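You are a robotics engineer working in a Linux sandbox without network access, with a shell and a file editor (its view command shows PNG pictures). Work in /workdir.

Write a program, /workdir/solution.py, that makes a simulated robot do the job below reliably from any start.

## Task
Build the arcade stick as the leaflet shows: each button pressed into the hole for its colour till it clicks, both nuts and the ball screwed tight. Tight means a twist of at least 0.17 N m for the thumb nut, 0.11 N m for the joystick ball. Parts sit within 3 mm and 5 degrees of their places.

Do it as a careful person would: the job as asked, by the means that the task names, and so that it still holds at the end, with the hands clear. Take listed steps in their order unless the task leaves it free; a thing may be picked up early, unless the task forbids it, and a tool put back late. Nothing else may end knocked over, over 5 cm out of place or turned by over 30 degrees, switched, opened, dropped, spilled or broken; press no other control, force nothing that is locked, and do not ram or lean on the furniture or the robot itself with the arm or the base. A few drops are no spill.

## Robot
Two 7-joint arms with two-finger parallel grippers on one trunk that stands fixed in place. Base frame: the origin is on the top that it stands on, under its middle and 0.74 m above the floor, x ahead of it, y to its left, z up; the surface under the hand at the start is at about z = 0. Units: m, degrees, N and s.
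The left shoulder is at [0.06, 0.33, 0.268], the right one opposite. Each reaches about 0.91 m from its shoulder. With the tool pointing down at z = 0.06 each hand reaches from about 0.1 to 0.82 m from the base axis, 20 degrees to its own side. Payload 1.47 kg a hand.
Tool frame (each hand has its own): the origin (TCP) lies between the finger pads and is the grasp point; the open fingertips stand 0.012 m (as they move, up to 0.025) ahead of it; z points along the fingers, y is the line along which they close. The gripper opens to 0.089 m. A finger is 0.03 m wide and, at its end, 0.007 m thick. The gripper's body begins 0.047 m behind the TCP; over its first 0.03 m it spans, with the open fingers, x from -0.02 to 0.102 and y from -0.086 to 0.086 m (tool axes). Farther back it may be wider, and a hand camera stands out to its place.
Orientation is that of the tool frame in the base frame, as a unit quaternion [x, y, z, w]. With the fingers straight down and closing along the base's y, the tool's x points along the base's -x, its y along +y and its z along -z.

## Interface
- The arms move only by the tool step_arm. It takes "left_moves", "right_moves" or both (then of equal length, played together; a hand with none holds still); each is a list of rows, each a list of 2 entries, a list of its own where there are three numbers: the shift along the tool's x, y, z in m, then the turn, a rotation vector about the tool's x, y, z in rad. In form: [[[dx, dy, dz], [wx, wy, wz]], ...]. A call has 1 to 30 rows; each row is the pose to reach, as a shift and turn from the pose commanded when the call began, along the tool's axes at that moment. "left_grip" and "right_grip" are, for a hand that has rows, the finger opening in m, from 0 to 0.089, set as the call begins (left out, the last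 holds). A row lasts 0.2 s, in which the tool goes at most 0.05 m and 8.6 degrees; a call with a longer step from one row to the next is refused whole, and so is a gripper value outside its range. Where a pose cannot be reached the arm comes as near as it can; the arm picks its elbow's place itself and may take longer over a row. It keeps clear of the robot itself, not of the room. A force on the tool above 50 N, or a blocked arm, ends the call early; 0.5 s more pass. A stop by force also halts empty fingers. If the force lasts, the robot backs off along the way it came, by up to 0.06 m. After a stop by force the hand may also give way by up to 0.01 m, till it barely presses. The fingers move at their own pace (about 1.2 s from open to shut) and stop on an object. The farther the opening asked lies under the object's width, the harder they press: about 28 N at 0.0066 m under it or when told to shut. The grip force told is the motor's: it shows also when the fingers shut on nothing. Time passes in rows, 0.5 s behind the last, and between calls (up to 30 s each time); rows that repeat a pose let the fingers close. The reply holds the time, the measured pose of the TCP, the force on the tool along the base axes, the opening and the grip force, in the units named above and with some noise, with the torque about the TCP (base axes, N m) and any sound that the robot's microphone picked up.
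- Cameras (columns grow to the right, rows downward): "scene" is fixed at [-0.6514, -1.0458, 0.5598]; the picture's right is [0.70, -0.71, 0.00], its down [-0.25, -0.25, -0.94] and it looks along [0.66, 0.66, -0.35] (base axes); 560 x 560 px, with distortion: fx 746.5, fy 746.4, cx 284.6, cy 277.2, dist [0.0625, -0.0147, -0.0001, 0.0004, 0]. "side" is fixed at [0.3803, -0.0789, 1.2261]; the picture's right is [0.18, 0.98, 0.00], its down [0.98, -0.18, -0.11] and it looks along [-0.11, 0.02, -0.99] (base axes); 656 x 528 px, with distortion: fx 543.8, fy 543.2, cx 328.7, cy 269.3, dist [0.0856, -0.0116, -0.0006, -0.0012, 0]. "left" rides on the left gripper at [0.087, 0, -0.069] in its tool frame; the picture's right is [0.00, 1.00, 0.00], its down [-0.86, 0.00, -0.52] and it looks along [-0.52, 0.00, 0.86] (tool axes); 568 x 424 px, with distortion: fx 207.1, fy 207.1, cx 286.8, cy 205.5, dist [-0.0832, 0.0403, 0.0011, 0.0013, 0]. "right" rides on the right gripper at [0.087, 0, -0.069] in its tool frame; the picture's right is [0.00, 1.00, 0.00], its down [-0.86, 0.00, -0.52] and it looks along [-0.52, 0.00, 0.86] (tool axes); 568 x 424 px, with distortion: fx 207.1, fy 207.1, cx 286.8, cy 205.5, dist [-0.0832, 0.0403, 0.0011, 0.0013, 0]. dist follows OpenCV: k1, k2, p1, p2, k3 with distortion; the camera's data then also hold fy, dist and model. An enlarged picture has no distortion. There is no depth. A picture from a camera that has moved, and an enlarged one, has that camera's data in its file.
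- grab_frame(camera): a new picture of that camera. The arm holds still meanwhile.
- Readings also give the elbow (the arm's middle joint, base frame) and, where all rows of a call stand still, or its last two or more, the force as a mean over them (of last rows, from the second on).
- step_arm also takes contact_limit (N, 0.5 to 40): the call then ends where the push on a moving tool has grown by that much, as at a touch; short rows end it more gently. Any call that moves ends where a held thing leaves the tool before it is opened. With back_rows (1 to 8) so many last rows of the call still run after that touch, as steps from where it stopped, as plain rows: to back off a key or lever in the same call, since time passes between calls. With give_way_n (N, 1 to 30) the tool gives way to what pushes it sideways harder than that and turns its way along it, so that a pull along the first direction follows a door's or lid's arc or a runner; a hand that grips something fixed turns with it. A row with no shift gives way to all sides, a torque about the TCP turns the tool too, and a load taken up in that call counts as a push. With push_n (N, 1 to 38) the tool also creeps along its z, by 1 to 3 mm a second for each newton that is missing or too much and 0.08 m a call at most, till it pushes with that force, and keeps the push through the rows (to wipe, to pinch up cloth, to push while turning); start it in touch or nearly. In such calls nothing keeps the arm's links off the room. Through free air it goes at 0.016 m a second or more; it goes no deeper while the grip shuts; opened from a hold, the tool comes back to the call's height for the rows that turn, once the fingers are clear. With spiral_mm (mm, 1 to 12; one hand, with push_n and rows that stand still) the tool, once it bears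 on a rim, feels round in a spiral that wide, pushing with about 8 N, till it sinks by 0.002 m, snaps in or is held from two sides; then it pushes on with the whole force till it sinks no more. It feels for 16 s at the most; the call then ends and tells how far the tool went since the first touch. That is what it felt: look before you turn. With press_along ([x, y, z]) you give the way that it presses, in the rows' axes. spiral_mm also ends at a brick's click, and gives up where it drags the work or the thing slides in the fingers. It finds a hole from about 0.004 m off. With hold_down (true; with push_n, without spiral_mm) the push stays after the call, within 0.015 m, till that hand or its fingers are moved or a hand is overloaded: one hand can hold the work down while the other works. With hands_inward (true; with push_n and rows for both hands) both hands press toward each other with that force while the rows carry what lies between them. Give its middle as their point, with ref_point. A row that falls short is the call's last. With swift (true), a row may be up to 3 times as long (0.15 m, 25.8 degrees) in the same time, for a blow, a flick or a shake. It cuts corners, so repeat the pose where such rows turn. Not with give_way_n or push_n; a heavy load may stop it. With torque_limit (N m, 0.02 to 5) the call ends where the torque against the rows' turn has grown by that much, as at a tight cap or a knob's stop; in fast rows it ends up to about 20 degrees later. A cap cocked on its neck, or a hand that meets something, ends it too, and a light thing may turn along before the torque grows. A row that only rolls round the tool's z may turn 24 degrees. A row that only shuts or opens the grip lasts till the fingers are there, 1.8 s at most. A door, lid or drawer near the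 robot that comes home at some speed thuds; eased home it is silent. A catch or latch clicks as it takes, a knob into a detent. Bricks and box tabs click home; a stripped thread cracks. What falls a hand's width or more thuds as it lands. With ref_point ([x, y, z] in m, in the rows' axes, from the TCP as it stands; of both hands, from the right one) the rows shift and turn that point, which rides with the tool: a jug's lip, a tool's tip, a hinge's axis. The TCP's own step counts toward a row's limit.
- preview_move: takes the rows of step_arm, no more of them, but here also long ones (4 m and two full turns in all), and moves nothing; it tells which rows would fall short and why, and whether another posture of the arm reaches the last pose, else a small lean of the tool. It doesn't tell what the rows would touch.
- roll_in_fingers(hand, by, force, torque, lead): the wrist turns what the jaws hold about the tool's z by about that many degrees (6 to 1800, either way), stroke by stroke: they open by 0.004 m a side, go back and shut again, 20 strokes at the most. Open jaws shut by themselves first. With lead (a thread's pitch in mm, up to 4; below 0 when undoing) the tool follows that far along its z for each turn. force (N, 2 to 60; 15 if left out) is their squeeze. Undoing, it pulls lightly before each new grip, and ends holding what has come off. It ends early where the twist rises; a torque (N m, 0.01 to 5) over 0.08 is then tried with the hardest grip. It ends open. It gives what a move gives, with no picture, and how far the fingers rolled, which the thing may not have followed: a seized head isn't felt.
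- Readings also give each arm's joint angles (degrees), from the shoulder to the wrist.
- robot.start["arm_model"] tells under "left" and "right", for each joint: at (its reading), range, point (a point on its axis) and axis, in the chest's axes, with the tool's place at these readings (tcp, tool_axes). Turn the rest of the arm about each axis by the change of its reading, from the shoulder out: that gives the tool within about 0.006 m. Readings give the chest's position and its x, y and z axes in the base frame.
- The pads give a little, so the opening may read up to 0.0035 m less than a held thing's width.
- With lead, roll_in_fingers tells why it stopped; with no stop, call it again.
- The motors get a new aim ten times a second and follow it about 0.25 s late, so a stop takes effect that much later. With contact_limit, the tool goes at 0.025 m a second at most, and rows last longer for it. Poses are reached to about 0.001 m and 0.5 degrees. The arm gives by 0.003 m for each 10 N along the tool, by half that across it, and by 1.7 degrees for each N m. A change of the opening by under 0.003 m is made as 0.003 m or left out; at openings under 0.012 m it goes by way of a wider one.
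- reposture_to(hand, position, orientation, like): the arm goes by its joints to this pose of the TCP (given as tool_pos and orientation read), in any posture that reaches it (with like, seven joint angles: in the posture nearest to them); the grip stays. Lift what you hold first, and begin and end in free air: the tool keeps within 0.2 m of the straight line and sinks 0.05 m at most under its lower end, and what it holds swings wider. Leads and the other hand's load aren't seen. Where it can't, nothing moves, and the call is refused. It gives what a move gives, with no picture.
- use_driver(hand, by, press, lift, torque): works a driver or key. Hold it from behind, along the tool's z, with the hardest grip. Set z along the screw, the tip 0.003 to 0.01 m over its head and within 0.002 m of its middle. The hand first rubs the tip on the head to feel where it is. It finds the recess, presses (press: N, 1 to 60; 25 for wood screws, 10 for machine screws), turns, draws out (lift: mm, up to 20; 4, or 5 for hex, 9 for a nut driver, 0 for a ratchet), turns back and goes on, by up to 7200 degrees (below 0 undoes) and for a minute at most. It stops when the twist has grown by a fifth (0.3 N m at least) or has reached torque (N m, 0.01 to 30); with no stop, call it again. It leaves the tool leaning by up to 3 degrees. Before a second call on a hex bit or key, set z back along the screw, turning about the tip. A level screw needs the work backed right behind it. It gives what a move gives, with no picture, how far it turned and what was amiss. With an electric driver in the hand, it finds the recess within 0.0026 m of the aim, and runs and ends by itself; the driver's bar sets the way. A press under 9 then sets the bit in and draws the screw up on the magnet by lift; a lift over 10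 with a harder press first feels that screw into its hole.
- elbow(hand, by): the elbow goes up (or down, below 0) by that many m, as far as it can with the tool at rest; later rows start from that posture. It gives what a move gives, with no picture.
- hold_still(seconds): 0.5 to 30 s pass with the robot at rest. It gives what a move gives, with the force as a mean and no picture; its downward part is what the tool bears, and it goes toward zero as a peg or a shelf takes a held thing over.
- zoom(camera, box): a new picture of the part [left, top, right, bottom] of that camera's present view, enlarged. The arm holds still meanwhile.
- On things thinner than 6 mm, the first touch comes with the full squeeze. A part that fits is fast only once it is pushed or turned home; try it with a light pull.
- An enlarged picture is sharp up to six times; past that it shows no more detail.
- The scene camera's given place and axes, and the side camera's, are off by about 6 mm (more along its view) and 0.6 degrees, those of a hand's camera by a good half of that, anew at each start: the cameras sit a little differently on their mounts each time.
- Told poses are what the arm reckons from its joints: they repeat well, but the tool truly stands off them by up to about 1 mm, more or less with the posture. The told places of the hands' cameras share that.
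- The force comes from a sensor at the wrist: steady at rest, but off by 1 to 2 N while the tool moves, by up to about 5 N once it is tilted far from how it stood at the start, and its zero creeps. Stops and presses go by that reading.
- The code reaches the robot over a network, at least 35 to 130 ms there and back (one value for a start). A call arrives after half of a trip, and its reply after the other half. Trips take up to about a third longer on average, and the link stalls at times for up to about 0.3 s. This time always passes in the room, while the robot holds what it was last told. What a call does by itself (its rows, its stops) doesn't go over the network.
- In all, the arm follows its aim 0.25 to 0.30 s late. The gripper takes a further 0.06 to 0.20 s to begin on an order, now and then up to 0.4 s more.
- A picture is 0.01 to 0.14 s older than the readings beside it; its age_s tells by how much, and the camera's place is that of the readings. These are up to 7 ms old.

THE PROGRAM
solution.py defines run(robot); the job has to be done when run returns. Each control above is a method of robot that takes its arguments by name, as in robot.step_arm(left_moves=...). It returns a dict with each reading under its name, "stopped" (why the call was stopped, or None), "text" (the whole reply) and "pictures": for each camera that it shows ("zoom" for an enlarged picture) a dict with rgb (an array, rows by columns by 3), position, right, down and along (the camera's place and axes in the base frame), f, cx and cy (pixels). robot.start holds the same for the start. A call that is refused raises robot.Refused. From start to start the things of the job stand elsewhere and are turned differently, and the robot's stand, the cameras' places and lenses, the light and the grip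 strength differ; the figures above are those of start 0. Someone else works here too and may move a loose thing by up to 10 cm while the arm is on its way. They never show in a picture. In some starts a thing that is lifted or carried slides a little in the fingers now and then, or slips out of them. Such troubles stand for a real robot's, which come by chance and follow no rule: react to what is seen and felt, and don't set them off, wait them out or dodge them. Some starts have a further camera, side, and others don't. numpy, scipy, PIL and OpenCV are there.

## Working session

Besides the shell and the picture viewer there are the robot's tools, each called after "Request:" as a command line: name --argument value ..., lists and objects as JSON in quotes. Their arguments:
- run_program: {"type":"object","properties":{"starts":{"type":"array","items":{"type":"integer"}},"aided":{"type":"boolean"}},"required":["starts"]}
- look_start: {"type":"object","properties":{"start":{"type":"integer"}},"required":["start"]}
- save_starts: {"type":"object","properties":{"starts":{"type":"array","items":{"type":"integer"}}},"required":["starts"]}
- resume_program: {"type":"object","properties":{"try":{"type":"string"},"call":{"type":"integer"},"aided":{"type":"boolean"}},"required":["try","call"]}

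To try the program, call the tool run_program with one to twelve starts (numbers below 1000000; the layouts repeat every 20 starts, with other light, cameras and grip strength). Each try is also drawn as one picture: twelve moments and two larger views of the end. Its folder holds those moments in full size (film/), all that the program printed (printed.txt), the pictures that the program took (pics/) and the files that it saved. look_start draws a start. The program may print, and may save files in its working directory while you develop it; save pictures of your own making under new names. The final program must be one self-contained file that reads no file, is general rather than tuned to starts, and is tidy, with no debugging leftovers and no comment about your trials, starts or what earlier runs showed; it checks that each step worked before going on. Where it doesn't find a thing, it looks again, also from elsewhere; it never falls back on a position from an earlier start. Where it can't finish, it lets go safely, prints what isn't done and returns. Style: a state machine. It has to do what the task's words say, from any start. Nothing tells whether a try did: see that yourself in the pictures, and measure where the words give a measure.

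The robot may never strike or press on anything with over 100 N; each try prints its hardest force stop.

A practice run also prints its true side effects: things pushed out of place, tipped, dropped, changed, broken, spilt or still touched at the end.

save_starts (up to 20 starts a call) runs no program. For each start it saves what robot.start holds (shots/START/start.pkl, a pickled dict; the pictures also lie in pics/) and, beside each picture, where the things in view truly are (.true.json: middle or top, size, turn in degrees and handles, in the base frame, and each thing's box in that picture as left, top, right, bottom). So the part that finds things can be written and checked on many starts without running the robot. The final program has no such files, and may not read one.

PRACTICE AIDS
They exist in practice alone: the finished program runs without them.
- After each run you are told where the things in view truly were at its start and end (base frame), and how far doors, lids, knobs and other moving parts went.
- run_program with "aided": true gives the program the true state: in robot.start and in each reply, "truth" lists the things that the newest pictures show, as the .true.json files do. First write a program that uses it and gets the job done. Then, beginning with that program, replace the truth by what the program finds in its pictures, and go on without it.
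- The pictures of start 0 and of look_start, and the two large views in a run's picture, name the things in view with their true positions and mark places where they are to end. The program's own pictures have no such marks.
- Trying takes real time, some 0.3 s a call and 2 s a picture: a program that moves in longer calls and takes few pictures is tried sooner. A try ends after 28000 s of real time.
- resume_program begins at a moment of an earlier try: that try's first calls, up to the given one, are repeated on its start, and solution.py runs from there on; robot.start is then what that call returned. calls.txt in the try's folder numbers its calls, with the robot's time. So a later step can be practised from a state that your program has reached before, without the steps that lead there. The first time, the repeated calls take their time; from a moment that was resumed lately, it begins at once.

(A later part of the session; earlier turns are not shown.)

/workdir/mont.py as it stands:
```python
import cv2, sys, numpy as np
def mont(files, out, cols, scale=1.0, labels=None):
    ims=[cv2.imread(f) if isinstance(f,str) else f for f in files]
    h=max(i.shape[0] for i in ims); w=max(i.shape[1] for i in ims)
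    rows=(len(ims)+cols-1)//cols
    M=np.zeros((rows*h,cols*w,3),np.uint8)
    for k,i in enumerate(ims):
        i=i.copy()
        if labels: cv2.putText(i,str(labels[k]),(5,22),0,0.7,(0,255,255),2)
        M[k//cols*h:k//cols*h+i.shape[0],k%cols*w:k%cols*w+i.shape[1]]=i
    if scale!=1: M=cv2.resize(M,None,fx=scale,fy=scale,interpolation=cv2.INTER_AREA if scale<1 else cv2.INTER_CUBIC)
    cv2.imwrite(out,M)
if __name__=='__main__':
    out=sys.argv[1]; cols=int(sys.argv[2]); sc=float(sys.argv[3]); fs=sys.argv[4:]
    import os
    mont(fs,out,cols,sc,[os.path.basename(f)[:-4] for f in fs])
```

Request:
run_program --starts '[0]'

```text
start 0: the program ran to its end; ended at 92 s after 65 calls; force stops 0; side effects: none; picture: runs/005_start0/film.png
truly, at the start (base frame, m): circuit board middle [0.506, 0.297, 0.017], turned -131.0 degrees; joystick unit middle [0.477, -0.035, 0.039], turned -14.0 degrees; button panel middle [0.27, 0.296, 0.026], turned -108.0 degrees; shaft sleeve middle [0.459, -0.187, 0.023], turned -28.0 degrees; dust washer middle [0.454, -0.425, 0.019], turned -90.0 degrees; thumb nut middle [0.3, -0.307, 0.007], turned 4.0 degrees; thumb nut middle [0.377, -0.319, 0.007], turned -135.0 degrees; orange arcade button middle [0.351, -0.532, 0.015], turned -153.0 degrees; teal arcade button middle [0.132, 0.022, 0.015], turned -54.0 degrees; white arcade button middle [0.135, -0.065, 0.015], turned -141.0 degrees; purple arcade button middle [0.175, -0.239, 0.015], turned -50.0 degrees; teal arcade button middle [0.388, -0.26, 0.015], turned 61.0 degrees; purple arcade button middle [0.151, -0.55, 0.015], turned 78.0 degrees; orange arcade button middle [0.623, -0.377, 0.015], turned -5.0 degrees; white arcade button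 middle [0.171, -0.451, 0.015], turned -15.0 degrees; start button middle [0.428, -0.108, 0.015], turned -42.0 degrees
truly, at the end (base frame, m): circuit board middle [0.506, 0.297, 0.017], turned -131.0 degrees; joystick unit middle [0.477, -0.035, 0.039], turned -14.0 degrees; button panel middle [0.27, 0.296, 0.026], turned -108.0 degrees; shaft sleeve middle [0.459, -0.187, 0.023], turned -28.0 degrees; dust washer middle [0.454, -0.425, 0.019], turned -90.0 degrees; thumb nut middle [0.3, -0.307, 0.007], turned 4.0 degrees; thumb nut middle [0.377, -0.319, 0.007], turned -135.0 degrees; orange arcade button middle [0.351, -0.532, 0.015], turned -153.0 degrees; teal arcade button middle [0.132, 0.022, 0.015], turned -54.0 degrees; white arcade button middle [0.135, -0.065, 0.015], turned -141.0 degrees; purple arcade button middle [0.175, -0.239, 0.015], turned -50.0 degrees; teal arcade button middle [0.388, -0.26, 0.015], turned 61.0 degrees; purple arcade button middle [0.151, -0.55, 0.015], turned 78.0 degrees; orange arcade button middle [0.623, -0.377, 0.015], turned -5.0 degrees; white arcade button middle [0.171, -0.451, 0.015], turned -15.0 degrees; start button middle [0.428, -0.108, 0.015], turned -42.0 degrees
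 [ 0.477 -0.035  0.12 ] err [-0.3 -1.   0. ] 0.33 q [39.2, 22.7, 2.4, 105.6, -1.4, 51.7, 29.9] F [0.3, -0.1, -0.2] w 0.0889 0.1 
left [ 0.477 -0.035  0.12 ] err [-0.1  0.2  0.2] 0.26 q [28.3, 23.3, 14.4, 105.5, -7.1, 52.1, -55.9] F [0.1, 0.0, -0.4] w 0.0889 0.1 
left [ 0.477 -0.035  0.12 ] err [-0.1  0.2  0.3] 0.2 q [16.4, 25.2, 27.8, 105.3, -14.2, 53.0, -129.4] F [0.1, -0.3, -0.2] w 0.0889 0.0 
left [0.45 0.2  0.15] err [-1.   0.5 -0.7] 0.18 q [-0.4, -5.4, 18.6, 136.5, 2.3, 48.8, -123.2] F [0.2, 0.0, -0.4] w 0.0889 0.0 
left [0.506 0.297 0.07 ] err [ 0.1 -0.5 -0.6] 0.18 q [-7.2, 11.0, 11.4, 132.8, -3.7, 36.6, -132.9] F [0.2, 0.2, 0.0] w 0.0889 0.0 
left [0.506 0.297 0.07 ] err [ 0.4 -0.2  0.3] 0.3 q [1.9, 10.5, 2.3, 133.0, -0.5, 36.3, -45.7] F [0.1, 0.2, -0.3] w 0.0889 0.0 
left [0.506 0.297 0.07 ] err [-0.1  0.3 -0.1] 0.34 q [11.2, 10.7, -7.0, 132.8, 2.1, 36.7, 42.5] F [0.2, 0.1, -0.1] w 0.0889 0.0 
left [0.506 0.297 0.07 ] err [ 0.1 -0.2  0. ] 0.15 q [20.9, 11.0, -16.5, 133.0, 5.1, 36.5, 130.7] F [-0.1, -0.1, 0.0] w 0.0889 0.0 
left [0.4   0.296 0.17 ] err [-0.4 -0.5  0.1] 0.15 q [23.4, -21.8, -17.0, 147.6, -7.8, 53.5, 142.3] F [0.1, 0.3, -0.1] w 0.0889 0.0 
left [0.29  0.296 0.17 ] err [0.  0.3 0.2] 0.15 q [20.5, -49.4, -11.7, 165.1, -10.0, 64.0, 147.3] F [0.5, 0.0, 0.0] w 0.0889 0.2 
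left [0.29  0.296 0.17 ] err [ 0.  -0.1 -0.7] 0.28 q [40.9, -55.2, -30.9, 163.9, -26.5, 69.3, 71.8] F [0.5, 0.1, -0.2] w 0.0889 0.1 
left [0.29  0.296 0.17 ] err [ 0.1 -0.5  0.3] 0.41 q [59.9, -67.8, -45.1, 161.9, -41.6, 80.7, -2.7] F [0.3, -0.1, -0.4] w 0.0889 0.1 
left [0.29  0.296 0.17 ] err [-0.1  0.3 -0.5] 0.35 q [76.6, -84.7, -52.6, 159.4, -52.7, 97.6, -79.9] F [0.3, 0.0, -0.2] w 0.0889 0.0 
left [0.35 0.1  0.2 ] err [ 0.2 -0.2  0.3] 0.26 q [124.7, -63.3, -65.5, 134.2, -54.6, 87.5, -96.1] F [0.1, 0.2, -0.2] w 0.0299 0.1 
right [ 0.35 -0.3   0.3 ] err [-0.6  0.3  0.5] 0.23 q [-29.6, -42.6, 25.3, 137.2, 17.2, 82.8, 77.4] F [0.3, 0.1, 0.0] w 0.0889 0.0 
right [ 0.35 -0.08  0.22] err [ 0.3 -0.8 -0.2] 0.4 q [-11.5, -29.6, 27.5, 153.6, 73.0, 65.6, 62.9] F [-0.8, 0.8, -0.5] w 0.0889 0.0 
left [0.35 0.1  0.2 ] err [ 0.2 -0.4  0.1] 0.2 q [113.4, -45.4, -63.5, 136.3, -41.6, 73.2, -17.1] F [0.3, 0.2, -0.5] w 0.0299 0.2 
left [0.35 0.1  0.2 ] err [-0.3  0.3  0.1] 0.2 q [113.1, -45.4, -63.3, 136.5, -41.6, 73.1, -16.9] F [0.3, 0.2, -0.1] w 0.0839 0.0 
left [0.35 0.1  0.2 ] err [-0.1  0.  -0.1] 0.11 q [113.2, -45.4, -63.4, 136.4, -41.6, 73.1, -16.9] F [0.5, 0.0, -0.4] w 0.0 14.3
```

```bash
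cd /workdir/runs/005_start0; ls -l --time-style=full-iso solution.py film.png calls.txt; head -16 printed.txt | cut -c1-130; python3 ../../mont.py ../../my/a.png 3 1 fing0.png fing1.png fing1w.png fing2w.png fing3w.png fing0w.png
```

```text
-rw-r--r-- 1 agent agent    1109 1970-01-01 00:00:00.000000000 +0000 calls.txt
-rw-r--r-- 1 agent agent 1131775 1970-01-01 00:00:00.000000000 +0000 film.png
-rw-r--r-- 1 agent agent    4177 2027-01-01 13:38:20.998239686 +0000 solution.py
left [ 0.33 -0.04  0.2 ] err [-0.7  0.   0.1] 0.16 q [27.3, -0.7, 26.6, 122.5, 0.3, 58.1, -126.3] F [0.3, 0.0, 0.1] w 0.0889 0.0 
left [ 0.29  -0.045  0.17 ] err [0.1 0.4 0.4] 0.16 q [29.4, -1.9, 28.8, 128.9, 1.1, 52.7, -122.4] F [0.2, -0.4, 0.2] w 0.0889 0.1 
left [ 0.29  -0.045  0.17 ] err [ 0.1 -0.3 -0.3] 0.07 q [28.2, -1.8, 30.1, 128.8, 1.1, 52.8, -44.2] F [0.2, -0.1, -0.1] w 0.0889 0
left [ 0.29  -0.045  0.17 ] err [-0.1  0.3  0.6] 0.13 q [26.7, -2.0, 31.5, 128.9, 1.4, 52.8, 45.4] F [0.2, 0.0, 0.1] w 0.0889 0.1 
left [ 0.29  -0.045  0.17 ] err [ 0.4  0.  -0.4] 0.15 q [25.2, -1.9, 33.0, 128.9, 1.4, 52.7, 135.2] F [0.0, 0.0, 0.1] w 0.0889 0.1
left [0.3066 0.0333 0.11  ] err [-0.5  0.5  0. ] 0.43 q [21.8, -5.5, 28.5, 143.8, 4.2, 41.6, 125.2] F [0.2, -0.2, -0.1] w 0.0889 0
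left [0.3066 0.0333 0.11  ] err [ 0.1 -0.4 -0.2] 0.17 q [26.9, -5.3, 23.5, 143.9, 3.0, 41.0, 36.0] F [0.0, 0.0, -0.3] w 0.0889 0.1
left [0.3066 0.0333 0.11  ] err [-0.  -0.7  0.5] 0.19 q [31.8, -5.4, 18.6, 144.1, 2.5, 40.9, -53.7] F [0.1, 0.2, 0.0] w 0.0889 0.0
left [0.3066 0.0333 0.11  ] err [ 0.5 -0.2 -0.4] 0.23 q [35.8, -5.2, 14.4, 144.1, 2.2, 40.7, -131.4] F [0.3, -0.2, 0.1] w 0.0889 0
left [ 0.2775 -0.1037  0.11  ] err [-0.4  0.5 -0.4] 0.2 q [43.2, 12.8, 20.8, 122.9, -6.3, 45.4, -111.9] F [0.1, 0.0, -0.2] w 0.088
left [ 0.2775 -0.1037  0.11  ] err [ 0.2 -0.3  0.1] 0.41 q [50.1, 12.3, 13.6, 123.0, -3.7, 45.1, -36.3] F [0.2, 0.1, -0.1] w 0.088
left [ 0.2775 -0.1037  0.11  ] err [-0.  -0.1  0.1] 0.37 q [58.1, 12.1, 5.5, 122.8, -1.7, 45.4, 53.0] F [0.2, 0.0, 0.1] w 0.0889 0
left [ 0.2775 -0.1037  0.11  ] err [0.4 0.4 0.1] 0.33 q [70.1, 11.9, -6.9, 123.2, 1.7, 44.9, 140.2] F [0.4, 0.0, 0.0] w 0.0889 0.1
left [ 0.477 -0.035  0.12 ] err [ 0.6  0.2 -0.9] 0.12 q [52.1, 23.2, -12.3, 105.5, 6.4, 51.9, 114.8] F [0.2, 0.2, -0.1] w 0.0889 0
left [ 0.477 -0.035  0.12 ] err [-0.3 -1.   0. ] 0.33 q [39.2, 22.7, 2.4, 105.6, -1.4, 51.7, 29.9] F [0.3, -0.1, -0.2] w 0.0889 0.
left [ 0.477 -0.035  0.12 ] err [-0.1  0.2  0.2] 0.26 q [28.3, 23.3, 14.4, 105.5, -7.1, 52.1, -55.9] F [0.1, 0.0, -0.4] w 0.0889 0
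```

View /workdir/my/a.png

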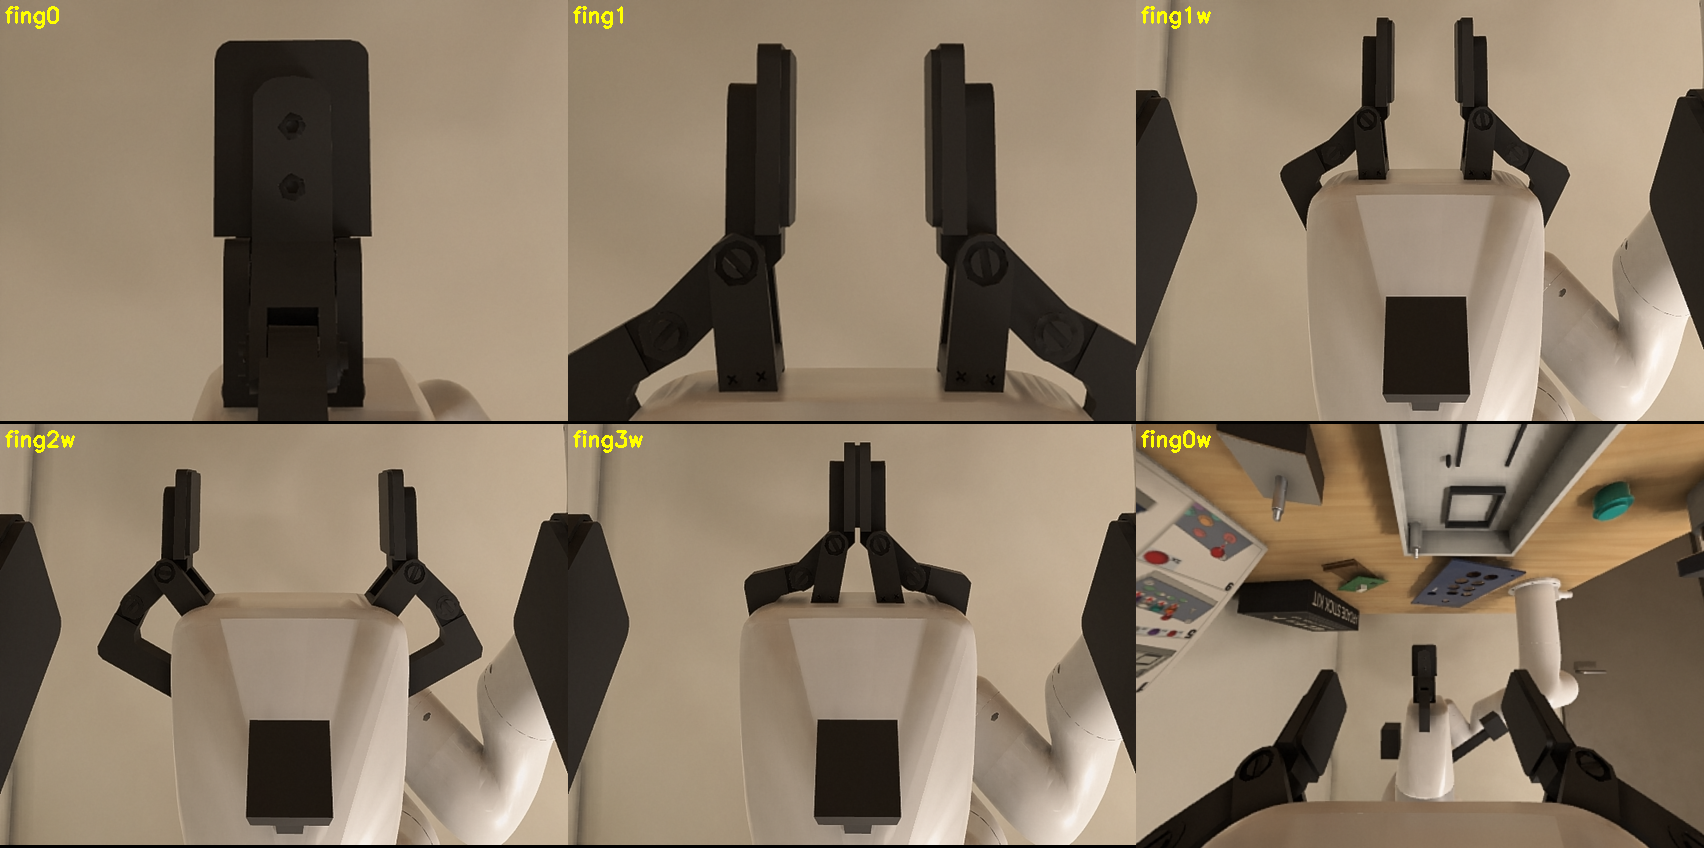

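```bash
cd /workdir; cat > cam.py <<'E'
import numpy as np, cv2, pickle
def proj(p,P):
    A=np.array([p['right'],p['down'],p['along']]); q=(np.asarray(P)-p['position'])@A.T
    x=q[...,0]/q[...,2]; y=q[...,1]/q[...,2]
    if 'dist' in p:
        k1,k2,p1,p2,k3=p['dist']; r2=x*x+y*y; k=1+k1*r2+k2*r2*r2
        x,y=x*k+2*p1*x*y+p2*(r2+2*x*x), y*k+p1*(r2+2*y*y)+2*p2*x*y
    return np.stack([p['cx']+p['f']*x,p['cy']+p.get('fy',p['f'])*y],-1)
def ortho(p,c,yaw,w,h,z,res):
    """image right = object x, image up = object y"""
    a=np.radians(yaw); X,Y=np.meshgrid(np.arange(-w/2,w/2,res),-np.arange(-h/2,h/2,res))
    P=np.stack([c[0]+X*np.cos(a)-Y*np.sin(a),c[1]+X*np.sin(a)+Y*np.cos(a),X*0+z],-1)
    uv=proj(p,P).astype(np.float32)
    return cv2.remap(p['rgb'],uv[...,0],uv[...,1],cv2.INTER_LINEAR)[...,::-1].copy()
def load(f): return pickle.load(open(f,'rb'))
E
python3 - <<'E'
from cam import *
from mont import mont
ims=[ortho(load(f'shots/{s}/start.pkl')['pictures']['side'],(0.35,0),-90,1.6,0.95,0.02,0.0033) for s in range(20)]
mont(ims,'my/a.png',4,1,range(20))
E
```

```text
(no output)
```

View /workdir/my/a.png

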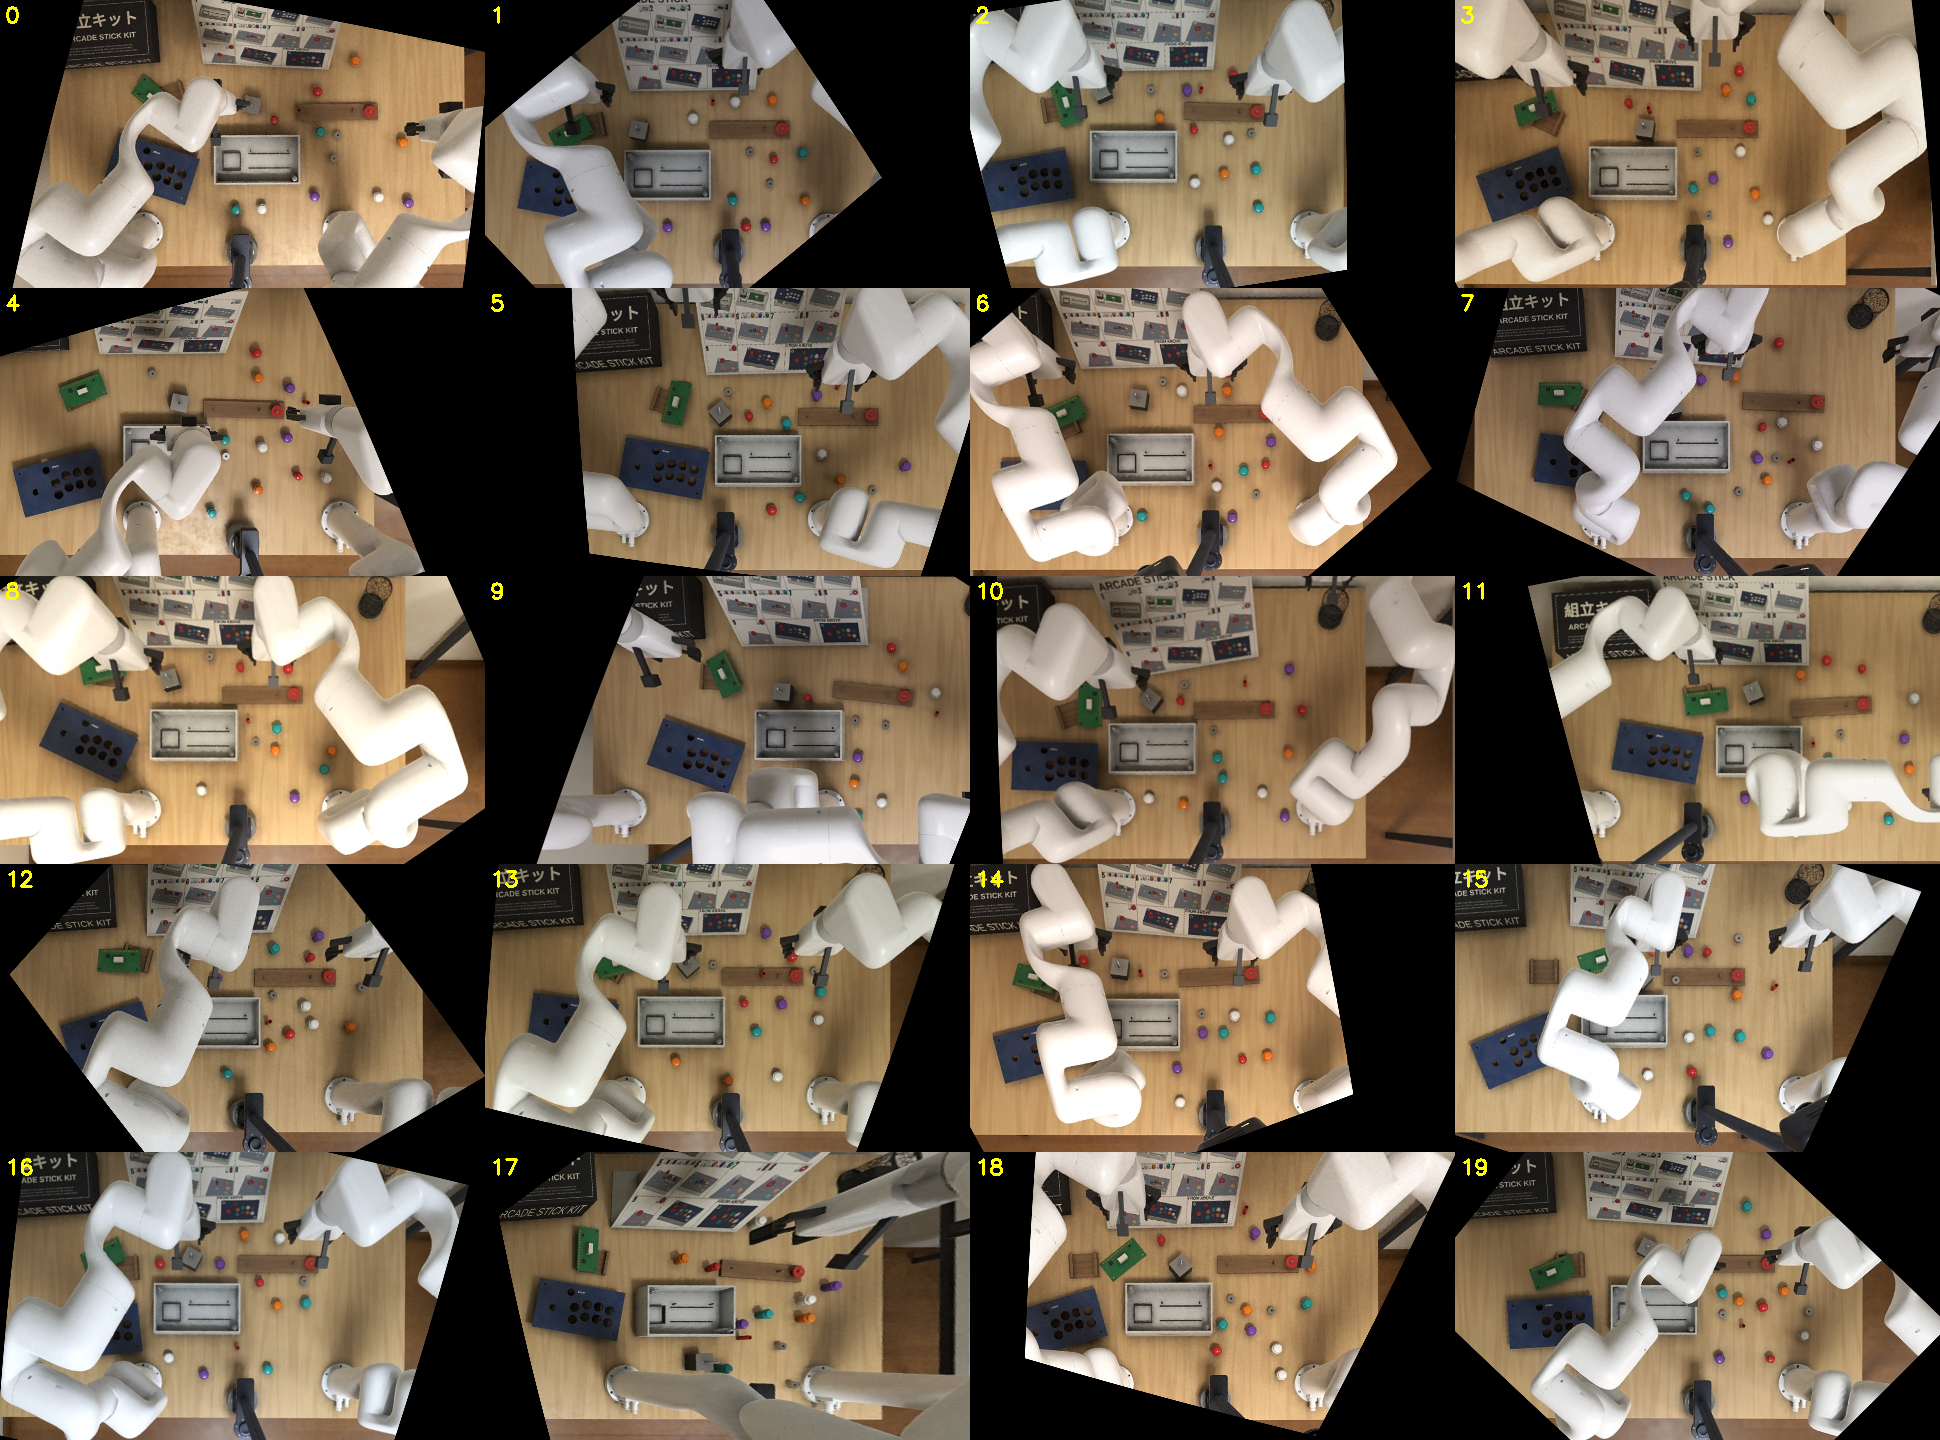

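```bash
cd /workdir; python3 - <<'E'
from cam import *
from mont import mont
D='runs/005_start0/'
def grid(im,w,h,res):
    for x in np.arange(-0.2,0.2,0.02):
        u=int(round((x+w/2)/res)); cv2.line(im,(u,0),(u,8),(0,255,255),1); cv2.putText(im,str(int(round(x*1e3))),(u-12,20),0,0.35,(0,255,255))
        v=int(round((h/2-x)/res)); cv2.line(im,(0,v),(8,v),(0,255,255),1); cv2.putText(im,str(int(round(x*1e3))),(10,v+4),0,0.35,(0,255,255))
    return im
r=0.0004
ims=[grid(ortho(load(D+'case1.pkl'),(0.3,-0.05),-90,0.34,0.2,0.004,r),.34,.2,r),grid(ortho(load(D+'case1.pkl'),(0.3,-0.05),-90,0.34,0.2,0.045,r),.34,.2,r),
 grid(ortho(load(D+'panel2.pkl'),(0.27,0.296),-108,0.34,0.2,0.028,r),.34,.2,r),grid(ortho(load(D+'board0.pkl'),(0.506,0.297),-131,0.17,0.1,0.011,r/2),.17,.1,r/2)]
mont(ims,'my/a.png',2)
E
```

```text
(no output)
```

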